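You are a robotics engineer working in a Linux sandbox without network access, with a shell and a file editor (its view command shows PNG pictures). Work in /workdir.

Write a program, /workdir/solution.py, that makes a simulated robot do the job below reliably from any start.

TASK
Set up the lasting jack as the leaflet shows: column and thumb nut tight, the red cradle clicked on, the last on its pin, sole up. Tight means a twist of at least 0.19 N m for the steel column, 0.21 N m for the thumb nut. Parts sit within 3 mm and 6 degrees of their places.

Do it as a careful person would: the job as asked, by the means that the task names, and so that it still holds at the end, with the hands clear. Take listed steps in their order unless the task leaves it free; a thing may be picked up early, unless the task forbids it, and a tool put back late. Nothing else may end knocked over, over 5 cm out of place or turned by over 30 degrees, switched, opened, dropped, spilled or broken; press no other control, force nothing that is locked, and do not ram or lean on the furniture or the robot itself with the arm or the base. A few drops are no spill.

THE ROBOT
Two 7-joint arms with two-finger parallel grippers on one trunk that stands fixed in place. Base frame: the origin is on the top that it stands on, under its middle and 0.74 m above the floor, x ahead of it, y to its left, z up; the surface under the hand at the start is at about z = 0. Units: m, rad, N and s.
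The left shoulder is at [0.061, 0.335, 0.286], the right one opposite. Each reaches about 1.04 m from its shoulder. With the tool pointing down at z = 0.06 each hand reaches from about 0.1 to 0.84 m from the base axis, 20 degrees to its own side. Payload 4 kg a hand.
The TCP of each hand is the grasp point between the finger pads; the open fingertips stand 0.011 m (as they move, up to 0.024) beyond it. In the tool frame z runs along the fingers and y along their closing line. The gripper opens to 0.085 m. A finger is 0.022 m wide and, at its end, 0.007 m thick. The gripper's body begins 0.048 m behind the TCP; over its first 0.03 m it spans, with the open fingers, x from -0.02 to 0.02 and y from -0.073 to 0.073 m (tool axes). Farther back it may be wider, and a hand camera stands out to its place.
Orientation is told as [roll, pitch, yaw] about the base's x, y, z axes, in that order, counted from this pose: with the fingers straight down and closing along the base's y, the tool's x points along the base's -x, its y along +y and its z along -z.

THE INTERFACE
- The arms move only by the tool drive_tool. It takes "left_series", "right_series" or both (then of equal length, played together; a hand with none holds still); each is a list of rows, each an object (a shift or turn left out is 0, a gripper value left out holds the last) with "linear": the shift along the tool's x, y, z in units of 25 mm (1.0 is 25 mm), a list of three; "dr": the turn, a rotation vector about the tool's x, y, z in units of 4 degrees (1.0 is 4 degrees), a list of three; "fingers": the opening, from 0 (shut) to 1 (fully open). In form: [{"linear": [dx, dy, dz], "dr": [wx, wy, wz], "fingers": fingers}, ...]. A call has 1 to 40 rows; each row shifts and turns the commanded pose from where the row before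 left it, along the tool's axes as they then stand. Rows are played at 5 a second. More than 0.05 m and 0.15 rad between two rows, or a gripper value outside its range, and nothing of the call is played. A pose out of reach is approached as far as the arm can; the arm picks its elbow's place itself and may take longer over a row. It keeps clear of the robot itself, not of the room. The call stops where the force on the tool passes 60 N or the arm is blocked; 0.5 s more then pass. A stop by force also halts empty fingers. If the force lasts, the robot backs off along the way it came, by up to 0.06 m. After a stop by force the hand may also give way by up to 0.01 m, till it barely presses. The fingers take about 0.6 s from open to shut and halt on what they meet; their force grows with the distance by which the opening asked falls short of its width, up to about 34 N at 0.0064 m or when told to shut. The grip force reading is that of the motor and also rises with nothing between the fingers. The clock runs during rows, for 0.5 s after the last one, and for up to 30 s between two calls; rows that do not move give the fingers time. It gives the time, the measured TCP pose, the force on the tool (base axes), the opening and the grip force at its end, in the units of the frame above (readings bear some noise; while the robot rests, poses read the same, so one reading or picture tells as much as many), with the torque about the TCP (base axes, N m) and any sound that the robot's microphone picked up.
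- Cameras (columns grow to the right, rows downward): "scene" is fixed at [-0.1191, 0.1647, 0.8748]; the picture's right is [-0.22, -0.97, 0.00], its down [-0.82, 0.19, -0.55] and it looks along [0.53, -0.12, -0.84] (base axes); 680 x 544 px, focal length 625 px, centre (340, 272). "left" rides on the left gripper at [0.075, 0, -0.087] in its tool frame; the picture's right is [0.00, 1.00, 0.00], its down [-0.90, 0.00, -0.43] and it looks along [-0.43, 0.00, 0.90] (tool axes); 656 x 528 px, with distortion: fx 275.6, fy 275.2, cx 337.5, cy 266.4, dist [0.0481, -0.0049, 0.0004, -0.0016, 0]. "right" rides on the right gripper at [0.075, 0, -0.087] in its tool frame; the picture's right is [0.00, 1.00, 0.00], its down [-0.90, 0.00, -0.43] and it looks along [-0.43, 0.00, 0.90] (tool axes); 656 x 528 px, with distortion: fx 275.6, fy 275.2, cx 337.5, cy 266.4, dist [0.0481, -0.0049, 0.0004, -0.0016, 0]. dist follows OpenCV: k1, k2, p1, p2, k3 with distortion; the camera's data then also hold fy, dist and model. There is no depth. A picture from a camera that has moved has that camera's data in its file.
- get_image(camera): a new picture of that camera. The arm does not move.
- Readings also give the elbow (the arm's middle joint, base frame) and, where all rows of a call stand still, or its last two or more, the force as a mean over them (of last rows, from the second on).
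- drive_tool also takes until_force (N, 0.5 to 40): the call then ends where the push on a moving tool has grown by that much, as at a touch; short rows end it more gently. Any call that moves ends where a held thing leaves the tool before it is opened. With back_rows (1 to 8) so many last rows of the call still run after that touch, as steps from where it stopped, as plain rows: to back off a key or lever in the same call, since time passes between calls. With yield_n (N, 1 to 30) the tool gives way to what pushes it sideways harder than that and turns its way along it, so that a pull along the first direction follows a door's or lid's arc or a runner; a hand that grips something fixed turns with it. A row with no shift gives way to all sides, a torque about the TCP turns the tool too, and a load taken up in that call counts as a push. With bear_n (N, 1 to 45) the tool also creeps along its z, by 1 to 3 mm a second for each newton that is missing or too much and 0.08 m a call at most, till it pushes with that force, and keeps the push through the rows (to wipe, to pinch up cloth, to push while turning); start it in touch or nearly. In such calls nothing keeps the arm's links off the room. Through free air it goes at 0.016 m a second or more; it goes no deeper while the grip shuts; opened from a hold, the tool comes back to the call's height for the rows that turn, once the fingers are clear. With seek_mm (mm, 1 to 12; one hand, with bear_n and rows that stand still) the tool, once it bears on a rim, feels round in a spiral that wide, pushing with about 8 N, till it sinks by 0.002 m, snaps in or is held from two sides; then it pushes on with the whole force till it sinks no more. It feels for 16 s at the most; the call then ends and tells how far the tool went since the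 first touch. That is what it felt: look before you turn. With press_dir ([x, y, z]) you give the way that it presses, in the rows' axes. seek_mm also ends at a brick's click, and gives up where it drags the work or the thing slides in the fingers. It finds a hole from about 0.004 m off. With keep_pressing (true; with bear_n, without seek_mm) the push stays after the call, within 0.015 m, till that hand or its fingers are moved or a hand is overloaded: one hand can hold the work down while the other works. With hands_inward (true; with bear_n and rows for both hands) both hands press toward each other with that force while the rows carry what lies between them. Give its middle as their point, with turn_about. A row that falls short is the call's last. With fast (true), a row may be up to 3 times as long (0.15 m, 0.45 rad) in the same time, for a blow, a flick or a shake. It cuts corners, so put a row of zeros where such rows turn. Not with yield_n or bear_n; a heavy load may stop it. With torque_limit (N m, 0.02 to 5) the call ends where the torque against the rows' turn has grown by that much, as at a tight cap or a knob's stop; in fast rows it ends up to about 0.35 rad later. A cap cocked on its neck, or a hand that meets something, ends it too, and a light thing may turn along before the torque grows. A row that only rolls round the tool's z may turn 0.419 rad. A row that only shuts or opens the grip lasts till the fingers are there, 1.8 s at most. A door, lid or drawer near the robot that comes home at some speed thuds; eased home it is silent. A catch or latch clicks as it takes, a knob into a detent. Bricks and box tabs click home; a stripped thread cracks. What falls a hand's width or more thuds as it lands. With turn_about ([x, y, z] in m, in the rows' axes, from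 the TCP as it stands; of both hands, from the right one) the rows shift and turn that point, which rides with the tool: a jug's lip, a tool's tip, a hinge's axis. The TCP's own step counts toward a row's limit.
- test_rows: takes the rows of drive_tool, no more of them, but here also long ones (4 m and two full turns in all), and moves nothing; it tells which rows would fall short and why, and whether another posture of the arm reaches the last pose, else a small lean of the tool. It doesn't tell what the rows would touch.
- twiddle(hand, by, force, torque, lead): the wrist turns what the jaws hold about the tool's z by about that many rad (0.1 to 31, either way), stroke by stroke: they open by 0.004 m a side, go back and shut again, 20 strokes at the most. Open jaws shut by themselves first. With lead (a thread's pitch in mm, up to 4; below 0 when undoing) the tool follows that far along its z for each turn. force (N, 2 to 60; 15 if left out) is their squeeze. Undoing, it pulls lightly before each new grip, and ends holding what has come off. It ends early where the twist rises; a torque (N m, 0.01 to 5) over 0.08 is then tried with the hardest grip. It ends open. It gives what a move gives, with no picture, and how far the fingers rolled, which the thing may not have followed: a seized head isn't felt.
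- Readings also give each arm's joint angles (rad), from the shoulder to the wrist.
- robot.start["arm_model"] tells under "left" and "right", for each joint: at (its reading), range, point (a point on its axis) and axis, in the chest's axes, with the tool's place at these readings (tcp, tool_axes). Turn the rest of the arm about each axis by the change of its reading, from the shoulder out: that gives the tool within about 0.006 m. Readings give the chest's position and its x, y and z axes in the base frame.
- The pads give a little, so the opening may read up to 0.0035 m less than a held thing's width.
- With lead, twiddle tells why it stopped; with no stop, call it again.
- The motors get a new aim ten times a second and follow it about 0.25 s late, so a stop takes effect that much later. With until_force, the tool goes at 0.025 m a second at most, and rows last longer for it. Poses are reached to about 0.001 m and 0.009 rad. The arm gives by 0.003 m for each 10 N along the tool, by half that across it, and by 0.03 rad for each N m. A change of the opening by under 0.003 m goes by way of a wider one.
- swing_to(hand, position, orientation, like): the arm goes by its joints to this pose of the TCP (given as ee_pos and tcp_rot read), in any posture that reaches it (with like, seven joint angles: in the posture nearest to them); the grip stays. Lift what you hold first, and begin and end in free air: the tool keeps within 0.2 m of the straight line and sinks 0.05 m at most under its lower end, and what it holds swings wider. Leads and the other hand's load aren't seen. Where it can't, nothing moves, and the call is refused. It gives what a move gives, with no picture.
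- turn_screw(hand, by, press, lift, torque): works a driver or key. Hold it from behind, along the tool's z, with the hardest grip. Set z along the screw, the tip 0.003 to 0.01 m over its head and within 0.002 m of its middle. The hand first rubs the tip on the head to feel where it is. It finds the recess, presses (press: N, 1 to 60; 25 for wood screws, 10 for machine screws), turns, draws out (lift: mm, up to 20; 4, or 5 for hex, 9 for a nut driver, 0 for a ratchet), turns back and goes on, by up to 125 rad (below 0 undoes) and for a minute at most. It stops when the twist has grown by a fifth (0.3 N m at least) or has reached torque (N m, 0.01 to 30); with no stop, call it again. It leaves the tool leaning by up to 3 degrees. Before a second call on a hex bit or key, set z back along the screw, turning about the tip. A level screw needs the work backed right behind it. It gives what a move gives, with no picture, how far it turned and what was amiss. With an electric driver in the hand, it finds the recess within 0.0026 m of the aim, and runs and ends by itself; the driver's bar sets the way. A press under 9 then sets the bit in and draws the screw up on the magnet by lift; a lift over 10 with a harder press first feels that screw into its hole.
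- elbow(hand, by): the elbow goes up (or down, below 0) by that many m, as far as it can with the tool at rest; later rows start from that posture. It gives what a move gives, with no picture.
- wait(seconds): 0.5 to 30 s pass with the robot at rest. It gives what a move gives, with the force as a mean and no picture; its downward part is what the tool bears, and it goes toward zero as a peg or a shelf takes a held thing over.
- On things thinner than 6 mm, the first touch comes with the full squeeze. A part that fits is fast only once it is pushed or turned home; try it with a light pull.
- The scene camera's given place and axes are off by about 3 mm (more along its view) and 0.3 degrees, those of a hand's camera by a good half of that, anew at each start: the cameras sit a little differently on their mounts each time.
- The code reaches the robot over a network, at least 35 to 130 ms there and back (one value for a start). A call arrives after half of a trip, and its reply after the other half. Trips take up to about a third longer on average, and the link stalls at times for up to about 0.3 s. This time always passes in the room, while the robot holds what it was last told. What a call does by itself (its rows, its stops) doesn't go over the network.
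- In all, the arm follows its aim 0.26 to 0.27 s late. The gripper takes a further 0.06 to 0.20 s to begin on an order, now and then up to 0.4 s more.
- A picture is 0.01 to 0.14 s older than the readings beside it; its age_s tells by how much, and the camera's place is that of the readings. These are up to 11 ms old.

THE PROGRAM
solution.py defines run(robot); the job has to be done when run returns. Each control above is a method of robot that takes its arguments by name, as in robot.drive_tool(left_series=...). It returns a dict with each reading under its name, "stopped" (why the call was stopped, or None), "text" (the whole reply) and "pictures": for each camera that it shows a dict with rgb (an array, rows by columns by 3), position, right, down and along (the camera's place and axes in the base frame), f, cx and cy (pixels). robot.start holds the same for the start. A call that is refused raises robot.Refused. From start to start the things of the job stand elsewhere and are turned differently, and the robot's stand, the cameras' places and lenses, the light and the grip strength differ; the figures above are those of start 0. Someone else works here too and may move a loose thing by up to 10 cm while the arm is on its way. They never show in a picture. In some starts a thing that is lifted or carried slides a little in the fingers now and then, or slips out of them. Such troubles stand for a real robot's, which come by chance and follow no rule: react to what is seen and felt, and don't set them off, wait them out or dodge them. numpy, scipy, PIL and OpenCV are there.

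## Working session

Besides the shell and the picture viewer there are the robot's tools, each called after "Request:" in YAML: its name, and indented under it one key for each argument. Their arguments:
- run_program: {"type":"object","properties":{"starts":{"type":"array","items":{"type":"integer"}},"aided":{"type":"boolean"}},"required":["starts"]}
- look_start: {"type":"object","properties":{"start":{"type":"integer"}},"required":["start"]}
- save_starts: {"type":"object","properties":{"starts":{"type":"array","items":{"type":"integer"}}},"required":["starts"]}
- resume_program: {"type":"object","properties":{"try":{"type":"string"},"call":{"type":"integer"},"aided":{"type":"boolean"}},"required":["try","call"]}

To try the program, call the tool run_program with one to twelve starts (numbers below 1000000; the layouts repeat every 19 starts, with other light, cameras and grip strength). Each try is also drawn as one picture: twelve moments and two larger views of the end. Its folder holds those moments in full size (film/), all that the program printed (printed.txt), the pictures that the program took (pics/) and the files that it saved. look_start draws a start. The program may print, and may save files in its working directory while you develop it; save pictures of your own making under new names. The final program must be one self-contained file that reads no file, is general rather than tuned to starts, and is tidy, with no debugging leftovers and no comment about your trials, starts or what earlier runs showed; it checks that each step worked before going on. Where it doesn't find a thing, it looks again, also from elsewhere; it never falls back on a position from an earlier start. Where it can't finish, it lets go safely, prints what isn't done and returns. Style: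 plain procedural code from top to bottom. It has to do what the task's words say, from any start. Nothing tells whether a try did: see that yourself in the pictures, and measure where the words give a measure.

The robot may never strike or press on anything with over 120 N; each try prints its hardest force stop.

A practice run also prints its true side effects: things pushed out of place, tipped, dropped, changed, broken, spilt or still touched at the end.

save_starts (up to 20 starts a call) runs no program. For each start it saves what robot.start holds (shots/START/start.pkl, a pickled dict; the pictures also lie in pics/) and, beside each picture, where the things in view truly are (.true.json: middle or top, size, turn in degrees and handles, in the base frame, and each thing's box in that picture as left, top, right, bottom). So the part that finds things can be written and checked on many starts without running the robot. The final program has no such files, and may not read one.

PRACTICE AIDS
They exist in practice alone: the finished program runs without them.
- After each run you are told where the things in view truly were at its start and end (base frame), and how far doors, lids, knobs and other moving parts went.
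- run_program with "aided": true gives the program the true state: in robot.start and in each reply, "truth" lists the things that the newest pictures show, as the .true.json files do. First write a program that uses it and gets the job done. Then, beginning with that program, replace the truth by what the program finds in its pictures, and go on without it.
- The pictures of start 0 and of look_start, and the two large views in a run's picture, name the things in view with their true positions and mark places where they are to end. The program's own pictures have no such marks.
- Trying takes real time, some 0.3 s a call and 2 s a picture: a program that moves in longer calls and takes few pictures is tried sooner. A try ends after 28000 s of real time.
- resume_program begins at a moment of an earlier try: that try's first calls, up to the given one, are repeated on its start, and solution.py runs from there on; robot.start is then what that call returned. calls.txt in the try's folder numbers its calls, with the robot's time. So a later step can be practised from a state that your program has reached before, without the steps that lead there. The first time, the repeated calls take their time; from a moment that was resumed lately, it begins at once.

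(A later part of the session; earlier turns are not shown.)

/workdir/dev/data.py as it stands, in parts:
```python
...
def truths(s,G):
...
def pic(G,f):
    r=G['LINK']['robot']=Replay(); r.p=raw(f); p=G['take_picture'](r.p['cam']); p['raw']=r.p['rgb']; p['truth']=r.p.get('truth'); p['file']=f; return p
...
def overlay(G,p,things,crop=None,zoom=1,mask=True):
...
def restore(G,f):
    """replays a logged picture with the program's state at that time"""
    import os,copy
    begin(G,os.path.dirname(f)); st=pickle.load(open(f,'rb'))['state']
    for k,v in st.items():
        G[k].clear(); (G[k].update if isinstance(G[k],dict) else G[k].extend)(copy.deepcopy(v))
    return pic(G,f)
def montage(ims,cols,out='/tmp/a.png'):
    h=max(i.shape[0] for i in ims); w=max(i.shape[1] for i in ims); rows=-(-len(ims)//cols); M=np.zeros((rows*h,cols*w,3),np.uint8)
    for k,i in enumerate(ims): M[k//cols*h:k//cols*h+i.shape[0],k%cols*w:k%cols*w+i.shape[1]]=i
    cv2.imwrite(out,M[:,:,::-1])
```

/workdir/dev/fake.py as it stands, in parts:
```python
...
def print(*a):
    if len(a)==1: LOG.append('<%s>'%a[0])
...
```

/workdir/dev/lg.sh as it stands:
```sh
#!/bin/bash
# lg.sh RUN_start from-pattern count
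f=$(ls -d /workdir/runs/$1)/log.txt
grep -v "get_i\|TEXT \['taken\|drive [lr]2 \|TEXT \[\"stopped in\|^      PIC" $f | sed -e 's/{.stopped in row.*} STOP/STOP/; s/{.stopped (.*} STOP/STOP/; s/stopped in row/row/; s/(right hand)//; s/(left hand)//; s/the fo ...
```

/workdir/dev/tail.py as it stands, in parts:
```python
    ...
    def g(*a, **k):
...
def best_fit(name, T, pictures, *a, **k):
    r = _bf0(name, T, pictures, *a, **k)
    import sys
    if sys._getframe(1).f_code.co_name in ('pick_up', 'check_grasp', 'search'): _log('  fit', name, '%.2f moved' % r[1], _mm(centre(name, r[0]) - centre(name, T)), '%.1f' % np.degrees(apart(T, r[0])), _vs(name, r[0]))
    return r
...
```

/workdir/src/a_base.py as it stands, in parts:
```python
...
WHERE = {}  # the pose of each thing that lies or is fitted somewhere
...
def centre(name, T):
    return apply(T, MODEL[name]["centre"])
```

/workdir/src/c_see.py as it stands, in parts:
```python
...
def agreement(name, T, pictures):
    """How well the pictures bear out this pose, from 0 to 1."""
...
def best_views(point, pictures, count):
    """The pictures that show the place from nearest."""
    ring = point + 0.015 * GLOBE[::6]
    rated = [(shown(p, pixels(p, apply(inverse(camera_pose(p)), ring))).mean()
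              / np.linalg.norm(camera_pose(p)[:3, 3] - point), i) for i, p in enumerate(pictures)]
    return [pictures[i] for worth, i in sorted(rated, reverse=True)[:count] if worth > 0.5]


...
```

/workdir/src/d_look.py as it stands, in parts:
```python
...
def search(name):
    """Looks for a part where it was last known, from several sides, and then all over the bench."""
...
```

View /workdir/runs/022_start4/film.png

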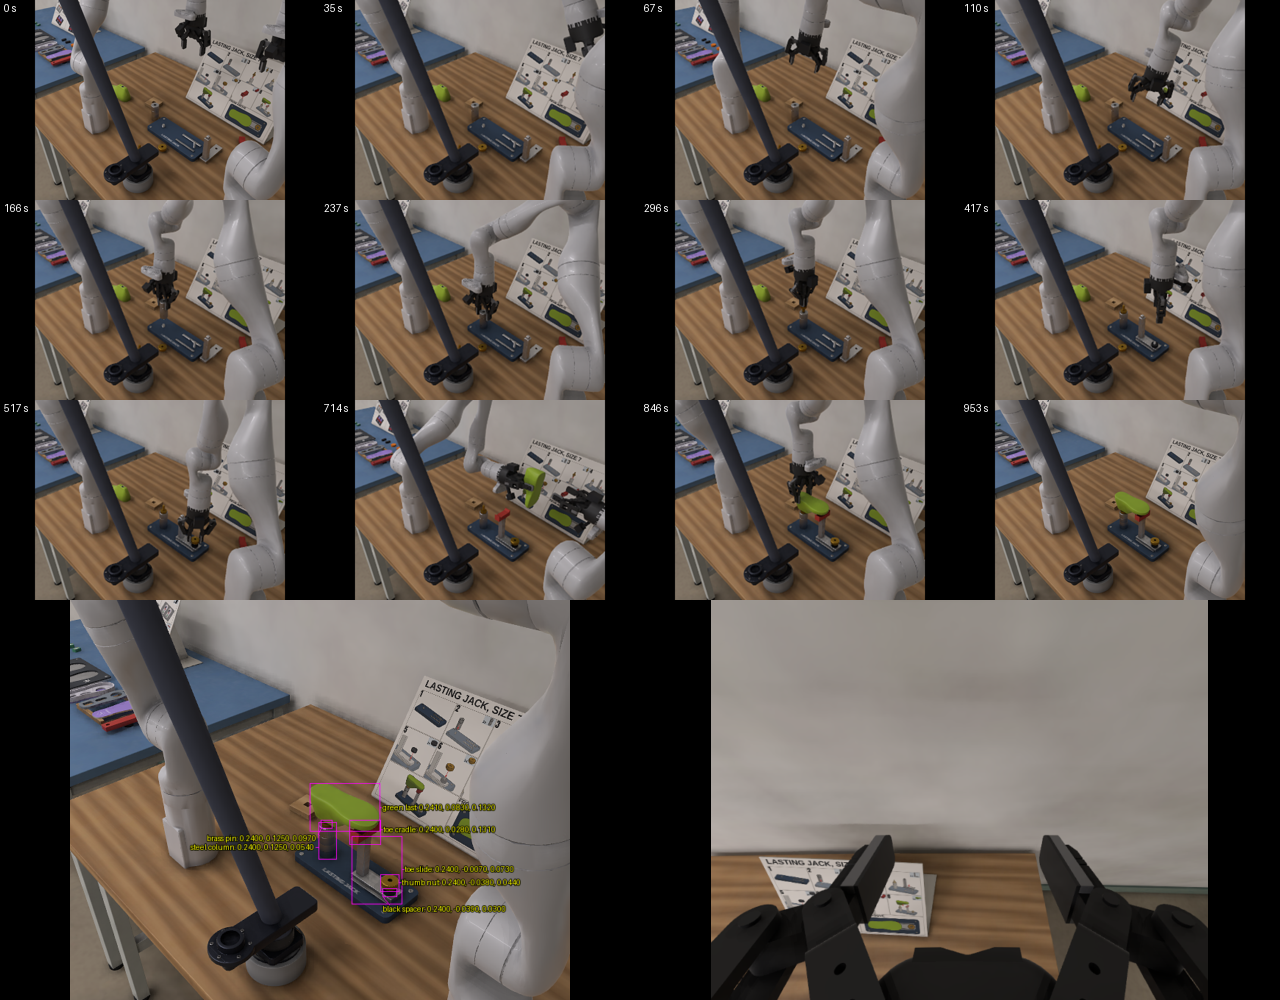

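```bash
cd /workdir; for s in 4 9; do python - <<E
import re
out=[];on=False
for l in open('runs/022_start$s/log.txt'):
    if l.startswith('> screw_down'): on=True; out.append('\nSCREW '+l.split()[2])
    if l.startswith('< screw_down'): on=False; out.append(l.strip())
    if on and l.startswith('   #'):
        m=re.search(r'drive (\w+) p\[\S+ \S+ (\S+)\] r\[\S+ \S+ (\S+)\] F\[(.*?)\] T\[(.*?)\] w(\S+) g(\S+)',l)
        if m and float(m.group(7))>10: out.append('z%s y%s Fz%s T%s g%s%s|'%(m.group(2),m.group(3),m.group(4).split()[2],m.group(5).split()[2],m.group(7),' STOP' if 'STOP' in l else ''))
print(' '.join(out))
E
done; grep "on_its_way last" runs/015*/log.txt runs/022*/log.txt | cut -c1-160
```

```text
SCREW 2.09 z92.4 y-120.5 Fz-0.3 T0.02 g31| z92.1 y-120.3 Fz0.2 T0.0 g31| z91.6 y-120.3 Fz0.2 T0.01 g30| z91.5 y-120.1 Fz1.6 T-0.04 g31| z90.1 y-120.3 Fz1.5 T0.01 g31| z89.9 y-120.4 Fz2.2 T0.04 g30| z89.3 y-120.7 Fz2.1 T0.03 g30| z88.6 y-120.4 Fz2.1 T-0.07 g31| z88.8 y-120.8 Fz1.6 T0.06 g31| z87.9 y-120.6 Fz1.8 T-0.04 g31| z86.2 y-120.3 Fz-0.5 T-0.01 g31| z86.4 y-112.2 Fz-0.5 T-0.33 g31 STOP| z86.7 y-0.1 Fz0.1 T0.02 g31| z86.7 y-4.6 Fz3.4 T0.32 g31| < screw_down True off seat [0.4 0.7 3.6] cpu 0.2 
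SCREW 1.57 z70.3 y-135.2 Fz1.2 T-0.02 g31| z70.4 y-135.6 Fz2.2 T0.03 g31| z70.9 y-135.0 Fz2.7 T0.01 g30| z69.4 y-135.1 Fz0.2 T-0.02 g30| z68.5 y-135.0 Fz0.0 T0.0 g30| z68.4 y-134.7 Fz3.1 T0.03 g31| z68.8 y-135.3 Fz3.1 T0.03 g30| z68.4 y-135.0 Fz3.0 T0.02 g30| z67.9 y-135.0 Fz3.8 T0.0 g30| z67.9 y-135.3 Fz3.4 T0.0 g31| z66.7 y-135.5 Fz-0.3 T-0.05 g30| z67.1 y-135.5 Fz2.4 T0.03 g31| z65.9 y-135.4 Fz-0.3 T-0.02 g31| z65.8 y-134.6 Fz3.0 T0.0 g30| z65.4 y-135.4 Fz3.2 T-0.01 g31| z65.0 y-135.1 Fz0.6 T0.03 g31| z65.4 y-135.3 Fz3.9 T-0.02 g31| z65.1 y-135.1 Fz5.1 T0.0 g31| z65.0 y-135.1 Fz2.7 T-0.02 g31| z64.5 y-135.5 Fz3.4 T0.01 g30| z63.9 y-135.4 Fz-0.8 T-0.04 g31| z63.7 y-135.3 Fz2.5 T0.0 g31| z63.4 y-134.9 Fz2.3 T0.01 g31| z63.0 y-135.4 Fz1.1 T0.1 g31| z62.9 y-59.3 Fz-0.7 T-0.31 g31 STOP| z63.6 y-44.9 Fz0.0 T-0.04 g31| z63.6 y-49.2 Fz-0.4 T0.19 g31| z63.6 y-54.4 Fz0.8 T0.05 g30| z63.6 y-59.0 Fz0.6 T0.22 g31| z63.5 y-63.6 Fz1.8 T0.26 g31| z63.5 y-68.5 Fz1.3 T0.38 g31| < screw_down True off seat [0.4 0.3 2.2] cpu 0.4

SCREW 2.09 z93.1 y-120.2 Fz2.4 T-0.04 g32| z92.5 y-120.1 Fz1.2 T-0.04 g32| z91.4 y-120.0 Fz0.9 T-0.02 g33| z90.4 y-120.2 Fz-0.1 T-0.05 g33| z89.9 y-120.0 Fz-0.7 T-0.07 g33| z89.1 y-120.0 Fz1.9 T-0.06 g32| z89.5 y-120.0 Fz1.9 T-0.06 g33| z88.4 y-120.1 Fz1.8 T-0.05 g32| z87.9 y-120.0 Fz1.2 T0.06 g33| z88.0 y-120.0 Fz0.5 T-0.04 g33| z86.5 y-120.3 Fz3.1 T0.01 g33| z85.5 y-108.8 Fz0.1 T-0.26 g32 STOP| z86.7 y-0.2 Fz1.1 T0.02 g33| z86.7 y-4.2 Fz-0.2 T0.33 g33| < screw_down True off seat [1.0 0.9 2.0] cpu 0.2 
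SCREW 1.57 z70.4 y-135.0 Fz-0.6 T-0.01 g33| z69.3 y-135.3 Fz-0.3 T-0.01 g32| z70.3 y-135.1 Fz2.4 T-0.08 g33| z69.3 y-134.9 Fz3.0 T-0.03 g33| z68.9 y-135.0 Fz0.2 T-0.01 g33| z69.2 y-134.8 Fz0.0 T-0.03 g33| z68.3 y-135.1 Fz0.3 T0.01 g33| z68.1 y-134.9 Fz-0.1 T-0.02 g33| z68.1 y-134.9 Fz2.1 T-0.04 g33| z67.3 y-135.0 Fz1.0 T-0.01 g33| z67.0 y-134.9 Fz-0.8 T-0.01 g33| z66.8 y-134.9 Fz3.6 T0.01 g33| z66.0 y-135.0 Fz0.9 T-0.03 g32| z66.2 y-134.9 Fz3.7 T0.03 g33| z65.8 y-134.7 Fz-0.6 T0.02 g33| z65.6 y-134.9 Fz2.7 T-0.05 g33| z65.6 y-135.1 Fz0.2 T0.06 g32| z64.9 y-134.7 Fz1.4 T0.01 g33| z64.5 y-134.7 Fz0.0 T-0.03 g34| z63.4 y-134.7 Fz0.8 T0.02 g33| z64.0 y-135.0 Fz2.3 T-0.02 g32| z63.2 y-134.9 Fz2.0 T-0.02 g33| z63.5 y-134.7 Fz-0.8 T-0.05 g33| z64.2 y-135.0 Fz1.7 T-0.11 g33| z63.9 y-73.1 Fz-0.3 T-0.23 g32 STOP| z64.1 y-44.5 Fz0.0 T-0.06 g33| z64.1 y-48.7 Fz2.3 T0.43 g33| < screw_down True off seat [0.1 1.1 4.5] cpu 0.3
runs/015_start0/log.txt:< on_its_way last 0.84 off seat [0.3 1.6 24.5] | err [0.5 0.3 1.5] true tilt 179 yaw -91.0 cpu 0.1
runs/015_start1/log.txt:< on_its_way last 0.93 off seat [0.4 -0.7 1.2] | err [-0.3 0.7 -0.8] true tilt 179 yaw 0.0 cpu 0.1
runs/015_start13/log.txt:< on_its_way last 0.00 off seat [0.0 0.0 0.0] | err [352.1 -156.1 109.9] true tilt 108 yaw -71.0 cpu 0.0
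runs/015_start13/log.txt:< on_its_way last 0.00 off seat [0.0 0.0 0.0] | err [352.1 -156.1 109.9] true tilt 108 yaw -71.0 cpu 0.0
runs/015_start2/log.txt:< on_its_way last 0.00 off seat [0.0 0.0 0.0] | err [80.9 -183.8 98.9] true tilt 0 yaw 178.0 cpu 0.1
runs/015_start2/log.txt:< on_its_way last 0.00 off seat [0.0 0.0 0.0] | err [80.9 -183.8 98.9] true tilt 0 yaw 178.0 cpu 0.1
runs/015_start2/log.txt:< on_its_way last 0.88 off seat [0.3 2.3 1.6] | err [0.2 0.2 2.3] true tilt 179 yaw 0.0 cpu 0.1
runs/015_start3/log.txt:< on_its_way last 0.00 off seat [0.0 0.0 0.0] | err [-31.7 -307.5 98.9] true tilt 0 yaw 154.0 cpu 0.0
runs/015_start3/log.txt:< on_its_way last 0.00 off seat [0.0 0.0 0.0] | err [-31.7 -307.5 98.9] true tilt 0 yaw 154.0 cpu 0.0
runs/015_start3/log.txt:< on_its_way last 0.92 off seat [0.3 -0.4 6.2] | err [0.1 0.3 -0.4] true tilt 179 yaw -1.0 cpu 0.1
runs/015_start5/log.txt:< on_its_way last 0.79 off seat [0.3 1.7 3.0] | err [-0.2 0.5 1.7] true tilt 179 yaw 0.0 cpu 0.1
runs/015_start6/log.txt:< on_its_way last 0.00 off seat [0.0 0.0 0.0] | err [-114.9 -360.7 98.9] true tilt 0 yaw -104.0 cpu 0.1
runs/015_start6/log.txt:< on_its_way last 0.00 off seat [0.0 0.0 0.0] | err [-114.9 -360.7 98.9] true tilt 0 yaw -104.0 cpu 0.1
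runs/015_start6/log.txt:< on_its_way last 0.87 off seat [0.2 1.6 14.4] | err [-0.0 0.5 1.6] true tilt 179 yaw -1.0 cpu 0.1
runs/022_start4/log.txt:< on_its_way last 0.89 off seat [0.0 2.2 5.4] | err [-0.2 0.5 2.1] true tilt 179 yaw 0.0 cpu 0.1
runs/022_start9/log.txt:< on_its_way last 0.87 off seat [0.5 1.7 11.9] | err [-0.3 0.8 1.7] true tilt 179 yaw 0.0 cpu 0.1
```

Request:
run_program:
  starts: [7,8,10,11,12,13,14,15,16,17,18]
  aided: true

```text
start 7: the program ran to its end; ended at 399 s after 172 calls; force stops 0; side effects: none; picture: runs/023_start7/film.png
truly, at the start (base frame, m): brass pin middle [0.728, -0.17, 0.026], turned 163.0 degrees; toe slide middle [0.223, 0.012, 0.057], turned 5.0 degrees; black spacer middle [0.199, -0.093, 0.005], turned 57.0 degrees; green last middle [0.608, 0.185, 0.033], turned -84.0 degrees; steel column middle [0.432, 0.195, 0.038], turned -85.0 degrees; thumb nut middle [0.166, 0.198, 0.009], turned 177.0 degrees; toe cradle middle [0.427, -0.116, 0.011], turned -51.0 degrees; leaflet middle [0.471, -0.275, 0.133], turned 175.0 degrees; pin holder middle [0.68, -0.03, 0.008], turned -175.0 degrees
truly, at the end (base frame, m): brass pin middle [0.687, -0.082, 0.013], turned -108.0 degrees; toe slide middle [0.223, 0.012, 0.057], turned 5.0 degrees; black spacer middle [0.199, -0.093, 0.005], turned 57.0 degrees; green last middle [0.608, 0.185, 0.033], turned -84.0 degrees; steel column middle [0.525, 0.06, 0.054], turned -100.0 degrees; thumb nut middle [0.166, 0.198, 0.009], turned 177.0 degrees; toe cradle middle [0.427, -0.116, 0.011], turned -51.0 degrees
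Setback: the pin slipped out of the fingers.
Setback: no hand can take the pin as it lies.
Setback: no hand can take the pin as it lies.
Setback: no hand can take the pin as it lies.
Setback: no hand can take the pin as it lies.
Setback: no hand can take the pin as it lies.
Setback: no hand can take the pin as it lies.
Setback: no hand can take the pin as it lies.
Setback: no hand can take the pin as it lies.
Setback: no hand can take the pin as it lies.
Giving up: no hand can take the pin as it lies.
Not done: pin, slide, spacer, nut, cradle, last.

start 8: the program ran to its end; ended at 964 s after 457 calls; force stops 0; side effects: none; picture: runs/023_start8/film.png
truly, at the start (base frame, m): brass pin middle [0.387, 0.106, 0.026], turned 146.0 degrees; toe slide middle [0.284, -0.163, 0.057], turned 145.0 degrees; black spacer middle [0.342, -0.264, 0.005], turned 25.0 degrees; green last middle [0.507, 0.38, 0.033], turned -22.0 degrees; steel column middle [0.39, 0.217, 0.038], turned -8.0 degrees; thumb nut middle [0.376, -0.179, 0.009], turned -113.0 degrees; toe cradle middle [0.253, -0.061, 0.011], turned -82.0 degrees; leaflet middle [0.594, -0.012, 0.133], turned -72.0 degrees; pin holder middle [0.38, 0.33, 0.008], turned -85.0 degrees
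truly, at the end (base frame, m): brass pin middle [0.29, 0.175, 0.097], turned 160.0 degrees; toe slide middle [0.29, 0.043, 0.073], turned -90.0 degrees; black spacer middle [0.29, 0.013, 0.03], turned -5.0 degrees; green last middle [0.291, 0.133, 0.132], turned 1.0 degrees; steel column middle [0.29, 0.175, 0.054], turned -8.0 degrees; thumb nut middle [0.29, 0.012, 0.044], turned -136.0 degrees; toe cradle middle [0.29, 0.078, 0.131], turned -90.0 degrees
Setback: the fingers closed to 0 mm, which is not the cradle.
Setback: the cradle did not lie as expected.
Setback: the cradle slipped out of the fingers.
The jack is set up.

start 10: the program ran to its end; ended at 987 s after 495 calls; force stops 0; side effects: none; picture: runs/023_start10/film.png
truly, at the start (base frame, m): brass pin middle [0.131, 0.258, 0.026], turned 157.0 degrees; toe slide middle [0.302, -0.124, 0.057], turned 129.0 degrees; black spacer middle [0.093, 0.038, 0.005], turned 110.0 degrees; green last middle [0.292, 0.502, 0.033], turned 7.0 degrees; steel column middle [0.118, 0.133, 0.038], turned -23.0 degrees; thumb nut middle [0.165, -0.099, 0.009], turned 74.0 degrees; toe cradle middle [0.249, -0.234, 0.011], turned -102.0 degrees; leaflet middle [0.526, -0.025, 0.133], turned -90.0 degrees; pin holder middle [0.28, 0.33, 0.008], turned -85.0 degrees
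truly, at the end (base frame, m): toe slide middle [0.19, 0.044, 0.073], turned -90.0 degrees; black spacer middle [0.189, 0.012, 0.03], turned -24.0 degrees; green last middle [0.191, 0.133, 0.132], turned 0.0 degrees; steel column middle [0.19, 0.175, 0.054], turned -39.0 degrees; thumb nut middle [0.19, 0.012, 0.044], turned 83.0 degrees; toe cradle middle [0.19, 0.078, 0.131], turned -90.0 degrees
The jack is set up.

start 11: the program ran to its end; ended at 940 s after 424 calls; force stops 0; side effects: none; picture: runs/023_start11/film.png
truly, at the start (base frame, m): brass pin middle [0.387, 0.04, 0.026], turned 156.0 degrees; toe slide middle [0.09, -0.221, 0.057], turned -140.0 degrees; black spacer middle [0.12, 0.022, 0.005], turned -105.0 degrees; green last middle [0.372, 0.476, 0.033], turned 157.0 degrees; steel column middle [0.257, 0.303, 0.038], turned 40.0 degrees; thumb nut middle [0.345, -0.173, 0.009], turned 165.0 degrees; toe cradle middle [0.291, -0.323, 0.011], turned 53.0 degrees; leaflet middle [0.622, 0.19, 0.133], turned -96.0 degrees; pin holder middle [0.38, 0.33, 0.008], turned -85.0 degrees
truly, at the end (base frame, m): brass pin middle [0.29, 0.175, 0.097], turned 172.0 degrees; toe slide middle [0.29, 0.044, 0.073], turned -90.0 degrees; green last middle [0.29, 0.133, 0.132], turned 0.0 degrees; steel column middle [0.29, 0.175, 0.054], turned 17.0 degrees; thumb nut middle [0.29, 0.012, 0.044], turned 144.0 degrees; toe cradle middle [0.29, 0.079, 0.131], turned 90.0 degrees
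Setback: the column slipped out of the fingers.
Setback: the spacer slipped out of the fingers.
The jack is set up.

start 12: the program ran to its end; ended at 1133 s after 514 calls; force stops 0; side effects: none; picture: runs/023_start12/film.png
truly, at the start (base frame, m): brass pin middle [0.195, 0.14, 0.026], turned 19.0 degrees; toe slide middle [0.172, 0.015, 0.057], turned -38.0 degrees; black spacer middle [0.394, -0.15, 0.005], turned -119.0 degrees; green last middle [0.224, 0.336, 0.033], turned 127.0 degrees; steel column middle [0.358, 0.186, 0.038], turned 84.0 degrees; thumb nut middle [0.32, -0.143, 0.009], turned 131.0 degrees; toe cradle middle [0.249, -0.092, 0.011], turned 95.0 degrees; pin holder middle [0.38, 0.33, 0.008], turned -85.0 degrees; leaflet middle [0.617, 0.056, 0.133], turned -99.0 degrees
truly, at the end (base frame, m): brass pin middle [0.29, 0.175, 0.097], turned 5.0 degrees; toe slide middle [0.29, 0.044, 0.073], turned -90.0 degrees; black spacer middle [0.29, 0.012, 0.03], turned -124.0 degrees; green last middle [0.291, 0.133, 0.132], turned 0.0 degrees; steel column middle [0.29, 0.175, 0.054], turned 86.0 degrees; thumb nut middle [0.29, 0.012, 0.044], turned 45.0 degrees; toe cradle middle [0.29, 0.079, 0.131], turned 90.0 degrees
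Setback: the spacer slipped out of the fingers.
Setback: the last has turned in the fingers.
Setback: the last did not lie as expected.
The jack is set up.

start 13: the program ran to its end; ended at 960 s after 438 calls; force stops 0; side effects: none; picture: runs/023_start13/film.png
truly, at the start (base frame, m): brass pin middle [0.753, 0.007, 0.026], turned 78.0 degrees; toe slide middle [0.21, 0.243, 0.057], turned 19.0 degrees; black spacer middle [0.419, 0.184, 0.005], turned 48.0 degrees; green last middle [0.876, 0.007, 0.033], turned 130.0 degrees; steel column middle [0.519, 0.164, 0.038], turned -49.0 degrees; thumb nut middle [0.348, -0.079, 0.009], turned -131.0 degrees; toe cradle middle [0.201, -0.008, 0.011], turned 162.0 degrees; leaflet middle [0.463, -0.286, 0.133], turned 175.0 degrees; pin holder middle [0.68, -0.03, 0.008], turned -175.0 degrees
truly, at the end (base frame, m): brass pin middle [0.525, 0.06, 0.097], turned -43.0 degrees; toe slide middle [0.394, 0.06, 0.073], turned -180.0 degrees; black spacer middle [0.362, 0.06, 0.03], turned 78.0 degrees; green last middle [0.483, 0.059, 0.132], turned -91.0 degrees; steel column middle [0.525, 0.06, 0.054], turned -47.0 degrees; thumb nut middle [0.362, 0.06, 0.044], turned 132.0 degrees; toe cradle middle [0.429, 0.06, 0.131], turned -180.0 degrees
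Setback: the last slipped out of the fingers.
The jack is set up.

start 14: the program ran to its end; ended at 1079 s after 476 calls; force stops 0; side effects: none; picture: runs/023_start14/film.png
truly, at the start (base frame, m): brass pin middle [0.233, 0.047, 0.026], turned 12.0 degrees; toe slide middle [0.252, -0.47, 0.057], turned -83.0 degrees; black spacer middle [0.309, -0.057, 0.005], turned -169.0 degrees; green last middle [-0.004, 0.17, 0.033], turned -168.0 degrees; steel column middle [0.211, 0.125, 0.038], turned -60.0 degrees; thumb nut middle [0.199, -0.154, 0.009], turned 140.0 degrees; toe cradle middle [0.082, -0.193, 0.011], turned -160.0 degrees; leaflet middle [0.479, 0.066, 0.133], turned -98.0 degrees; pin holder middle [0.23, 0.23, 0.008], turned -85.0 degrees
truly, at the end (base frame, m): brass pin middle [0.14, 0.075, 0.097], turned 25.0 degrees; toe slide middle [0.14, -0.058, 0.073], turned -90.0 degrees; black spacer middle [0.14, -0.088, 0.03], turned -117.0 degrees; green last middle [0.141, 0.032, 0.132], turned 1.0 degrees; steel column middle [0.14, 0.075, 0.054], turned 16.0 degrees; thumb nut middle [0.14, -0.088, 0.044], turned 148.0 degrees; toe cradle middle [0.14, -0.023, 0.131], turned -90.0 degrees
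Setback: the last did not lie as expected.
The jack is set up.

start 15: the program ran to its end; ended at 898 s after 417 calls; force stops 0; side effects: none; picture: runs/023_start15/film.png
truly, at the start (base frame, m): brass pin middle [0.402, 0.247, 0.026], turned -31.0 degrees; toe slide middle [0.212, 0.0, 0.057], turned -166.0 degrees; black spacer middle [0.144, -0.227, 0.005], turned 133.0 degrees; green last middle [0.275, 0.593, 0.033], turned 174.0 degrees; steel column middle [0.276, 0.348, 0.038], turned -103.0 degrees; thumb nut middle [0.412, 0.081, 0.009], turned 169.0 degrees; toe cradle middle [0.317, -0.176, 0.011], turned -58.0 degrees; leaflet middle [0.628, 0.142, 0.133], turned -88.0 degrees; pin holder middle [0.38, 0.43, 0.008], turned -85.0 degrees
truly, at the end (base frame, m): brass pin middle [0.29, 0.275, 0.097], turned -16.0 degrees; toe slide middle [0.29, 0.144, 0.073], turned -90.0 degrees; black spacer middle [0.29, 0.112, 0.03], turned 178.0 degrees; green last middle [0.29, 0.233, 0.132], turned -1.0 degrees; steel column middle [0.29, 0.275, 0.054], turned -98.0 degrees; thumb nut middle [0.29, 0.112, 0.044], turned 57.0 degrees; toe cradle middle [0.29, 0.179, 0.131], turned -90.0 degrees
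The jack is set up.

start 16: the program ran to its end; ended at 568 s after 273 calls; force stops 0; side effects: none; picture: runs/023_start16/film.png
truly, at the start (base frame, m): brass pin middle [0.352, 0.26, 0.026], turned 29.0 degrees; toe slide middle [0.344, -0.12, 0.057], turned 5.0 degrees; black spacer middle [0.466, 0.026, 0.005], turned -38.0 degrees; green last middle [0.25, 0.368, 0.033], turned -12.0 degrees; steel column middle [0.372, 0.154, 0.038], turned -46.0 degrees; thumb nut middle [0.409, 0.093, 0.009], turned -100.0 degrees; toe cradle middle [0.305, -0.216, 0.011], turned 161.0 degrees; leaflet middle [0.629, 0.211, 0.133], turned -88.0 degrees; pin holder middle [0.38, 0.33, 0.008], turned -85.0 degrees
truly, at the end (base frame, m): brass pin middle [0.29, 0.175, 0.097], turned 28.0 degrees; toe slide middle [0.344, -0.12, 0.057], turned 5.0 degrees; black spacer middle [0.466, 0.026, 0.005], turned -38.0 degrees; green last middle [0.25, 0.368, 0.033], turned -12.0 degrees; steel column middle [0.29, 0.175, 0.054], turned -45.0 degrees; thumb nut middle [0.409, 0.093, 0.009], turned -100.0 degrees; toe cradle middle [0.305, -0.216, 0.011], turned 161.0 degrees
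Setback: the fingers closed to 0 mm, which is not the slide.
Setback: the fingers closed to 0 mm, which is not the slide.
Setback: the fingers closed to 0 mm, which is not the slide.
Setback: the fingers closed to 0 mm, which is not the slide.
Setback: the fingers closed to 0 mm, which is not the slide.
Setback: the fingers closed to 0 mm, which is not the slide.
Setback: the fingers closed to 0 mm, which is not the slide.
Setback: the fingers closed to 0 mm, which is not the slide.
Setback: the fingers closed to 0 mm, which is not the slide.
Setback: the fingers closed to 0 mm, which is not the slide.
Giving up: the fingers closed to 0 mm, which is not the slide.
Not done: slide, spacer, nut, cradle, last.

start 17: the program ran to its end; ended at 957 s after 476 calls; force stops 0; side effects: none; picture: runs/023_start17/film.png
truly, at the start (base frame, m): brass pin middle [0.42, 0.129, 0.026], turned -83.0 degrees; toe slide middle [0.422, -0.156, 0.057], turned 162.0 degrees; black spacer middle [0.127, 0.024, 0.005], turned 130.0 degrees; green last middle [0.129, 0.157, 0.033], turned 121.0 degrees; steel column middle [0.456, 0.227, 0.038], turned -80.0 degrees; thumb nut middle [0.373, 0.049, 0.009], turned 131.0 degrees; toe cradle middle [0.295, -0.294, 0.011], turned 123.0 degrees; leaflet middle [0.625, 0.197, 0.133], turned -81.0 degrees; pin holder middle [0.38, 0.33, 0.008], turned -85.0 degrees
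truly, at the end (base frame, m): toe slide middle [0.29, 0.043, 0.073], turned -90.0 degrees; green last middle [0.29, 0.133, 0.132], turned -1.0 degrees; steel column middle [0.29, 0.175, 0.054], turned -62.0 degrees; thumb nut middle [0.29, 0.012, 0.044], turned -133.0 degrees; toe cradle middle [0.29, 0.078, 0.131], turned 90.0 degrees
The jack is set up.

start 18: the program ran to its end; ended at 1260 s after 568 calls; force stops 0; side effects: none; picture: runs/023_start18/film.png
truly, at the start (base frame, m): brass pin middle [0.299, -0.094, 0.026], turned 35.0 degrees; toe slide middle [0.662, -0.186, 0.057], turned -89.0 degrees; black spacer middle [0.602, 0.077, 0.005], turned 111.0 degrees; green last middle [0.189, -0.171, 0.033], turned 154.0 degrees; steel column middle [0.513, 0.088, 0.038], turned 132.0 degrees; thumb nut middle [0.44, -0.152, 0.009], turned -124.0 degrees; toe cradle middle [0.869, -0.057, 0.011], turned -23.0 degrees; leaflet middle [0.553, 0.268, 0.133], turned -2.0 degrees; pin holder middle [0.22, 0.03, 0.008], turned 5.0 degrees
truly, at the end (base frame, m): brass pin middle [0.375, -0.06, 0.097], turned 33.0 degrees; toe slide middle [0.506, -0.06, 0.073], turned 0.0 degrees; black spacer middle [0.538, -0.061, 0.03], turned 65.0 degrees; green last middle [0.417, -0.06, 0.132], turned 89.0 degrees; steel column middle [0.375, -0.06, 0.054], turned -165.0 degrees; thumb nut middle [0.538, -0.06, 0.044], turned -43.0 degrees; toe cradle middle [0.471, -0.06, 0.131], turned 0.0 degrees
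Setback: the cradle slipped out of the fingers.
Setback: the last slipped out of the fingers.
Setback: the last slipped out of the fingers.
Setback: the last slipped out of the fingers.
Setback: the last slipped out of the fingers.
The jack is set up.
```

```bash
cd /workdir; dev/lg.sh 023_start16 "=== slide" 40 170; grep "< find" runs/023_start16/log.txt | head -10 | cut -c1-150
```

```text
> fit =========== slide 
< plan_for slide slide [] right w18 tilt 0 q [ 0.589  0.308  0.003  1.885 -0.001  0.948  1.06 ] cpu 0.8
> pick_up right slide [343.7 -119.4 0.0] tilt 0.0 yaw -175.7 
   #140 330.1 swing r p[378.1 -117.3 194.2] r[0.1 0.3 -85.6] F[-0.5,0.5,0.0] T[0.01,-0.01,-0.02] w85.2 g0   
  fit slide 0.53 moved [3.9 0.4 -0.0] 0.5  | err [3.6 0.8 -0.5] true tilt 0 yaw 5.0
   #143 333.4 drive r3 p[378.2 -116.8 194.0] r[0.1 0.2 -85.5] F[-0.2,-0.8,-0.4] T[0.03,0.01,0.01] w31.4 g0   
   #144 336.9 drive r6 p[383.1 -116.6 138.5] r[-0.2 -0.2 -85.5] F[0.3,0.9,-1.8] T[0.0,0.02,-0.01] w31.4 g0 {'until_force': 6}  
   #145 339.5 drive r5 p[383.1 -115.6 103.9] r[-0.1 -0.2 -85.1] F[-0.3,0.1,0.2] T[0.03,0.0,-0.01] w31.4 g0 {'until_force': 6}  
   #146 340.9 drive r4 p[382.5 -116.1 104.0] r[0.3 0.1 -85.1] F[0.5,-0.2,0.1] T[0.0,0.0,0.0] w31.4 g0 {'until_force': 6}  
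   #147 342.4 drive r3 p[382.9 -117.0 104.1] r[0.3 0.1 -85.1] F[-0.3,0.1,0.2] T[-0.02,0.02,0.0] w0.0 g30   
   #148 344.0 drive r3 p[382.9 -117.0 104.1] r[0.3 0.1 -85.1] F[-0.3,0.1,-0.6] T[-0.01,-0.01,-0.02] w32.1 g0   
   #149 346.2 drive r8 p[381.6 -116.2 193.0] r[0.3 0.1 -85.1] F[0.1,-0.1,-0.6] T[-0.03,0.02,-0.02] w32.1 g0   
!! close_on TROUBLE the fingers closed to 0 mm,which is not the slide
!! pick_up TROUBLE the fingers closed to 0 mm,which is not the slide
!! fit TROUBLE the fingers closed to 0 mm,which is not the slide
> free_hands  
   #150 347.5 drive r3 p[381.6 -116.3 193.0] r[0.3 0.1 -85.1] F[0.4,0.1,0.1] T[0.01,-0.01,-0.01] w32.1 g0   
   #151 348.9 drive r4 p[381.4 -116.6 199.9] r[0.3 0.1 -85.1] F[-0.2,0.6,-0.2] T[0.0,0.04,0.03] w32.1 g0   
< free_hands  cpu 0.0
> fit =========== slide 
< plan_for slide slide [] right w18 tilt 0 q [ 0.584  0.316  0.003  1.875 -0.001  0.951  1.073] cpu 0.7
> pick_up right slide [347.6 -119.2 0.0] tilt 0.0 yaw -175.2 
   #152 351.3 drive r3 p[381.3 -116.7 199.8] r[0.3 0.1 -85.1] F[-0.4,0.4,-0.5] T[0.03,-0.02,-0.01] w85.2 g0   
  fit slide 0.53 moved [0.2 -0.5 -0.0] 0.5  | err [3.7 0.5 -0.5] true tilt 0 yaw 5.0
   #155 354.4 drive r3 p[381.3 -116.7 199.8] r[0.3 0.1 -85.1] F[0.1,1.0,-0.7] T[0.01,0.01,-0.02] w32.4 g0   
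   #156 358.1 drive r7 p[382.7 -116.5 140.3] r[-0.2 -0.2 -86.1] F[0.6,-0.2,-0.2] T[0.01,-0.05,0.03] w32.4 g0 {'until_force': 6}  
   #157 359.5 drive r4 p[382.4 -117.6 138.8] r[0.1 0.5 -85.6] F[0.0,-0.2,1.0] T[0.03,0.01,0.01] w32.4 g0 {'until_force': 6}  
   #158 360.9 drive r4 p[383.0 -116.5 138.8] r[-0.1 -0.2 -85.6] F[-1.0,-0.8,-0.1] T[0.02,0.02,0.01] w32.4 g0 {'until_force': 6}  
   #159 363.6 drive r5 p[382.5 -116.8 103.5] r[-0.2 -0.2 -85.6] F[0.2,-0.6,0.0] T[0.0,0.04,0.0] w32.4 g0 {'until_force': 6}  
   #160 365.2 drive r3 p[382.5 -116.8 103.6] r[-0.1 -0.2 -85.6] F[0.7,-0.1,0.0] T[-0.02,-0.02,-0.01] w0.0 g27   
   #161 366.8 drive r3 p[382.5 -116.8 103.5] r[-0.2 -0.2 -85.6] F[0.1,0.0,-0.9] T[-0.01,0.01,-0.03] w31.8 g0   
   #162 369.1 drive r8 p[381.8 -117.4 193.9] r[-0.2 -0.2 -85.6] F[0.0,0.7,0.5] T[-0.05,0.0,0.0] w31.8 g0   
!! close_on TROUBLE the fingers closed to 0 mm,which is not the slide
!! pick_up TROUBLE the fingers closed to 0 mm,which is not the slide
!! fit TROUBLE the fingers closed to 0 mm,which is not the slide
> free_hands  
   #163 370.3 drive r3 p[381.8 -117.4 193.9] r[-0.2 -0.2 -85.6] F[0.6,0.4,0.1] T[0.0,0.03,0.03] w31.8 g0   
   #164 371.8 drive r4 p[382.3 -118.0 200.1] r[-0.2 -0.2 -85.6] F[-0.8,0.2,-0.4] T[0.0,0.02,0.0] w31.8 g0   
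< free_hands  cpu 0.0
> fit =========== slide 
< plan_for slide slide [] right w18 tilt 0 q [ 0.583  0.315  0.003  1.875 -0.001  0.951  1.067] cpu 0.8
< find plate [287.5 99.0 -0.0] tilt 0.0 yaw -89.8 0.46 cpu 8.8
< find last [250.1 367.6 -0.0] tilt 0.0 yaw 77.4 0.83 | err [-0.7 -0.2 0.0] true tilt 0 yaw -12.0 cpu 3.4
< find cradle [304.9 -216.5 -0.0] tilt 0.0 yaw 161.2 0.82 | err [-0.1 -0.5 -0.0] true tilt 0 yaw 161.0 cpu 1.5
< find slide [343.7 -119.4 0.0] tilt 0.0 yaw -175.7 0.49 | err [-0.3 0.6 -0.5] true tilt 0 yaw 5.0 cpu 12.2
< find column [371.8 154.2 0.0] tilt 0.0 yaw -0.0 0.61 | err [-0.2 0.2 -0.5] true tilt 0 yaw -46.0 cpu 3.7
< find nut [409.4 93.4 -0.0] tilt 0.0 yaw 0.0 0.71 | err [0.4 0.4 -0.0] true tilt 0 yaw -100.0 cpu 2.5
< find pin [352.1 260.4 -0.0] tilt 0.0 yaw 0.0 0.70 | err [0.1 0.4 -0.0] true tilt 0 yaw 29.0 cpu 2.1
< find spacer [466.3 25.9 0.0] tilt 0.0 yaw -0.0 0.68 | err [0.3 -0.1 -0.5] true tilt 0 yaw -38.0 cpu 4.0
< find holder [379.6 329.8 -0.0] tilt 0.0 yaw 5.0 0.75 | err [-0.4 -0.2 0.0] true tilt 0 yaw -85.0 cpu 2.5
```

```bash
cd /workdir; dev/lg.sh 023_start7 "=== pin" 42 170; cat dev/state.py; cat dev/data.py | head -70
```

```text
> fit =========== pin 
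< plan_for pin pin [] right w9 tilt 0 q [ 0.233  1.094 -0.001  0.556  0.     1.492  0.029] cpu 2.1
> pick_up right pin [728.6 -170.1 0.0] tilt 0.0 yaw -0.0 
   #134 323.1 swing r p[625.3 -56.6 131.6] r[-2.4 -5.9 -145.0] F[0.0,0.5,0.0] T[-0.02,0.02,0.01] w85.2 g0   
   #135 325.2 swing r p[728.6 -170.2 144.6] r[-0.3 -0.1 -165.0] F[0.7,-0.4,-0.1] T[0.02,-0.01,0.0] w85.2 g0   
  fit pin 0.52 moved [0.3 0.2 -0.0] 0.0  | err [0.9 0.0 0.0] true tilt 0 yaw 163.0
   #138 328.5 drive r3 p[728.6 -170.2 144.5] r[-0.2 -0.1 -164.9] F[0.2,0.4,-0.4] T[-0.02,0.01,-0.01] w23.8 g0   
   #139 332.0 drive r6 p[729.5 -169.4 89.5] r[0.3 -0.1 -164.9] F[0.5,1.2,-0.2] T[0.0,0.0,0.04] w23.8 g0 {'until_force': 6}  
   #140 334.6 drive r5 p[728.1 -170.8 54.8] r[-0.2 0.4 -165.0] F[0.1,-0.4,-0.8] T[0.01,-0.02,-0.02] w23.8 g0 {'until_force': 6}  
   #141 336.1 drive r4 p[729.0 -169.6 54.7] r[-0.2 -0.1 -165.4] F[-0.1,-0.5,0.4] T[0.02,0.0,-0.03] w23.8 g0 {'until_force': 6}  
   #142 337.6 drive r4 p[729.0 -170.5 54.8] r[0.3 -0.1 -164.9] F[0.2,0.3,-0.3] T[-0.03,-0.01,0.01] w23.8 g0 {'until_force': 6}  
   #143 339.2 drive r3 p[729.0 -170.5 54.7] r[0.3 -0.1 -164.9] F[0.2,0.1,0.7] T[-0.01,-0.01,0.0] w9.4 g30   
< close_on pin w 9.4 [728.9 -170.0 0.0] tilt 0.0 yaw -0.0 | err [-0.1 1.0 0.0] true tilt 0 yaw 162.0 cpu 0.0
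   #144 342.1 drive r6 p[729.1 -169.9 94.0] r[0.3 -0.2 -164.9] F[-0.3,-0.8,-0.4] T[0.0,-0.05,-0.01] w9.4 g30 {'until_force': 14}  
< pick_up pin missing [] cpu 0.5
   #145 344.6 swing r p[538.7 52.7 181.6] r[0.3 0.1 -136.6] F[-1.3,1.6,0.6] T[-0.16,-0.09,-0.02] w0.0 g24  STOP stopped : the held thing left the tool; the commanded pose
      TEXT ['stopped : the held thing left the tool; the commanded pose is now the measured one']
!! travel TROUBLE the pin slipped out of the fingers
!! fit TROUBLE the pin slipped out of the fingers
> free_hands  
   #146 346.2 drive r3 p[540.3 50.5 181.5] r[0.4 0.1 -136.8] F[0.2,-0.9,0.3] T[0.01,-0.01,0.01] w30.1 g0   
   #147 347.7 drive r4 p[539.8 50.7 200.3] r[0.4 0.1 -136.8] F[0.6,0.3,0.6] T[0.01,-0.02,-0.01] w30.1 g0   
< free_hands  cpu 0.0
> fit =========== pin 
> search pin 
   #148 349.5 drive r3 p[539.7 50.7 200.1] r[0.4 0.1 -136.8] F[0.1,-0.1,0.9] T[-0.01,0.01,-0.02] w85.2 g0   
   #149 352.0 swing r p[525.0 -44.7 203.7] r[-22.5 12.6 -152.5] F[-0.4,-0.4,0.4] T[0.0,0.01,-0.03] w85.2 g0   
< find pin [711.9 -89.8 12.4] tilt 90.0 yaw 72.7 0.71 | err [0.0 -0.1 -0.6] true tilt 90 yaw -108.0 cpu 2.0
< on_its_way pin 0.00 off seat [0.0 0.0 0.0] | err [-161.7 142.0 84.0] true tilt 90 yaw -108.0 cpu 0.1
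   #152 357.9 swing r p[675.2 -180.4 202.7] r[-23.0 12.7 -152.5] F[0.9,-0.1,0.3] T[0.01,-0.03,0.02] w85.2 g0   
< find pin [711.8 -90.2 12.4] tilt 90.0 yaw 72.2 0.74 | err [0.1 -0.2 -0.6] true tilt 90 yaw -108.0 cpu 3.5
< on_its_way pin 0.00 off seat [0.0 0.0 0.0] | err [-161.7 142.0 84.0] true tilt 90 yaw -108.0 cpu 0.2
  fit pin 0.74 moved [-0.0 -0.0 -0.0] 0.0  | err [0.0 -0.2 -0.6] true tilt 90 yaw -108.0
  fit pin 0.74 moved [0.1 0.0 -0.6] 0.2  | err [0.2 -0.2 -1.2] true tilt 90 yaw -108.0
< search pin[711.8 -90.2 12.4] tilt 90.0 yaw 72.2 | err [0.0 -0.2 -0.6] true tilt 90 yaw -108.0 cpu 6.5
!! plan_for TROUBLE no hand can take the pin as it lies
!! fit TROUBLE no hand can take the pin as it lies
> free_hands  
   #155 365.3 drive r3 p[675.0 -180.1 202.8] r[-23.0 12.7 -152.5] F[1.3,-0.4,0.5] T[0.01,-0.02,-0.02] w85.2 g0   
   #156 366.9 drive r4 p[675.0 -180.1 202.8] r[-23.0 12.7 -152.5] F[0.6,0.1,-0.3] T[-0.01,0.01,0.02] w85.2 g0   
< free_hands  cpu 0.0
> fit =========== pin 
!! plan_for TROUBLE no hand can take the pin as it lies
import sys,os; os.environ['OMP_NUM_THREADS']=os.environ['OPENBLAS_NUM_THREADS']='1'; sys.path.insert(0,'/workdir/dev')
from data import *
exec(source(ALL)); G=globals()
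np.set_printoptions(precision=3,suppress=True,linewidth=200)
def lastpic(d): return sorted(glob.glob(f'/workdir/runs/{d}/v*.pkl'))[-1]
def why(name,T,levels=None):
    from collections import Counter
    own = as_balls(apply(T, MODEL[name]["cloud"])); balls = {hand: obstacles(hand, (name,), parked_arm(OTHER[hand])) for hand in HANDS}
    for tilts in levels or TILTS:
        c=Counter(); best=-1
        for g in grips(name,T,tilts):
            goal=T@g['grasp']; room=box_gap(goal,spread_hand(g),balls['left']); best=max(best,room)
            if room<=0.0015: c['room']+=1; continue
            if box_gap(goal, pack(hand_boxes(g["width"] + 0.004)), own)<=0: c['own']+=1; continue
            for h in HANDS:
                if not list(islice(postures(h,goal),1)): c[h+' ik']+=1
                elif reach_in(h,goal,g,balls[h]) is None: c[h+' in']+=1
                elif reach_in(h,goal,g,balls[h],[raised(goal,0.04)]) is None: c[h+' lift']+=1
                else: c[h+' OK']+=1
        print(tilts,dict(c),round(best,4))
import pickle,glob,json,re,sys,time
import numpy as np,cv2
RUNS={int(re.search(r'start(\d+)',d).group(1)):d for d in glob.glob('/workdir/runs/01[12]_start*')}
NAMES={'brass pin':'pin','toe slide':'slide','black spacer':'spacer','green last':'last','steel column':'column','thumb nut':'nut','toe cradle':'cradle','pin holder':'holder','leaflet':'leaflet'}
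def raw(f):
    p=pickle.load(open(f,'rb')); p['rgb']=cv2.imdecode(p['rgb'],1); return p
def truths(s,G):
    T={}
    L=[t for f in glob.glob(f'/workdir/shots/{s}/pics/*.true.json') for t in json.load(open(f))['things']]
    if s in RUNS:
        for f in sorted(glob.glob(RUNS[s]+'/v*.pkl')):
            t=pickle.load(open(f,'rb'))['truth']; L+=t['things'] if isinstance(t,dict) else t
    for t in L:
        n=NAMES[t['name']]; T[n]=G['pose']((*t['centre'][:2],0),(0,0,np.radians(t['yaw']+(90 if n=='last' else 0))))
    T['plate']=T['holder']@G['spin'](np.radians(85))@G['pose']((-0.09,-0.23,0),(0,0,-np.pi/2))
    return T
class Replay:
    class Refused(Exception): pass
    def drive_tool(s,**k): return {'stopped':None}
    def get_image(s,camera): return {**s.p['read'],'pictures':{camera:s.p}}
def source(files='a_base b_arm c_see'):
    return ''.join(open(f'/workdir/src/{f}.py').read() for f in files.split())
def pic(G,f):
    r=G['LINK']['robot']=Replay(); r.p=raw(f); p=G['take_picture'](r.p['cam']); p['raw']=r.p['rgb']; p['truth']=r.p.get('truth'); p['file']=f; return p
def begin(G,d):
    for k in ('READ','MOUNT','ROOM','WHERE','HELD'): G[k].clear()
    st=pickle.load(open(d+'/start.pkl','rb')); G['READ'].update(st); G['learn_arms'](st); G['ROOM']['planes']=np.array([[0,0,1.,0]])
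def overlay(G,p,things,crop=None,zoom=1,mask=True):
    im=p['raw'].copy()
    if mask: im[p['hidden']>0]=(im[p['hidden']>0]*0.6+(0,0,70)).astype(np.uint8)
    A=[G['outline'](G['MODEL'][n],p,G['inverse'](G['camera_pose'](p))@T)[1] for n,T in things]
    lo=np.zeros(2,int)
    if crop:
        u=A[0]; c=np.clip((u.min(0)+u.max(0))/2,0,(656,528)); h=max(np.ptp(u,axis=0).max()/2+15,30); h=min(h,260); lo=np.maximum(c-h,0).astype(int); hi=(lo+2*h).astype(int); zoom=crop/(2*h)
        im=im[lo[1]:hi[1],lo[0]:hi[0]]
    if zoom!=1: im=cv2.resize(im,None,fx=zoom,fy=zoom,interpolation=cv2.INTER_CUBIC)
    for k,u in enumerate(A):
        for q in (u-lo+0.5)*zoom-0.5: cv2.circle(im,tuple(int(round(v)) for v in np.clip(q,-1e4,1e4)),0 if zoom<2 else 1,(255,0,255) if k==0 or not crop else (0,255,255),-1)
    return im
def err(G,T,U):
    d=(T[:3,3]-U[:3,3])*1000; return '%5.1f %5.1f %5.1f %6.1f'%(*d,np.degrees(G['turn_between'](U,T)[2]))
ALL='a_base b_arm c_see d_look e_plan f_job'
def restore(G,f):
    """replays a logged picture with the program's state at that time"""
    import os,copy
    begin(G,os.path.dirname(f)); st=pickle.load(open(f,'rb'))['state']
    for k,v in st.items():
        G[k].clear(); (G[k].update if isinstance(G[k],dict) else G[k].extend)(copy.deepcopy(v))
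    return pic(G,f)
def montage(ims,cols,out='/tmp/a.png'):
    h=max(i.shape[0] for i in ims); w=max(i.shape[1] for i in ims); rows=-(-len(ims)//cols); M=np.zeros((rows*h,cols*w,3),np.uint8)
    for k,i in enumerate(ims): M[k//cols*h:k//cols*h+i.shape[0],k%cols*w:k%cols*w+i.shape[1]]=i
    cv2.imwrite(out,M[:,:,::-1])
```

```bash
cd /workdir; grep -A4 "=== slide" runs/023_start16/log.txt | head -3; grep -B1 "fit slide" runs/023_start16/log.txt | head -6; cat > /tmp/t.py <<'E'
exec(open('/workdir/dev/state.py').read())
import re
L=open('/workdir/runs/023_start16/log.txt').read().split('\n')
k=[i for i,l in enumerate(L) if 'fit slide 0.' in l][0]; v=L[k-1].split()[-1]
p=restore(G,f'/workdir/runs/023_start16/{v}.pkl')
W=WHERE['slide']; T=truths(16,G)['slide']
ims=[overlay(G,p,[('slide',W)],crop=400,mask=False),overlay(G,p,[('slide',T)],crop=400,mask=False),cv2.resize(p['raw'],None,fx=0.75,fy=0.75)]
print(agreement('slide',W,[p]),agreement('slide',T,[p]),best_fit('slide',T,[p])[1])
P=[pic(G,f'/workdir/runs/023_start16/v{k:03d}.pkl') for k in range(15)]
V=best_views(centre('slide',W),P,3)
for q in V: ims.append(overlay(G,q,[('slide',W)],crop=400,mask=False)); print(agreement('slide',W,[q]),agreement('slide',T,[q]))
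V=best_views(centre('slide',T),P,3)
for q in V: ims.append(overlay(G,q,[('slide',T)],crop=400,mask=False)); print(agreement('slide',W,[q]),agreement('slide',T,[q]))
print(best_fit('slide',T,V)[1])
montage(ims,3)
E
python /tmp/t.py
```

```text
> fit =========== slide 
< plan_for slide slide [] right w18 tilt 0 q [ 0.589  0.308  0.003  1.885 -0.001  0.948  1.06 ] cpu 0.8
> pick_up right slide [343.7 -119.4 0.0] tilt 0.0 yaw -175.7 
      PIC v021
  fit slide 0.53 moved [3.9 0.4 -0.0] 0.5  | err [3.6 0.8 -0.5] true tilt 0 yaw 5.0
--
      PIC v022
  fit slide 0.53 moved [0.2 -0.5 -0.0] 0.5  | err [3.7 0.5 -0.5] true tilt 0 yaw 5.0
--
0.4749398953005985 0.6870081289696295 0.7338458493590624
0.45657711881027596 0.6818557044754762
0.4781182757893337 0.7049602049766263
0.5895870446498461 0.6994157025178348
0.5895870446498461 0.6994157025178348
0.5785085346161308 0.7053872772806955
0.45657711881027596 0.6818557044754762
0.7249550577865798
```

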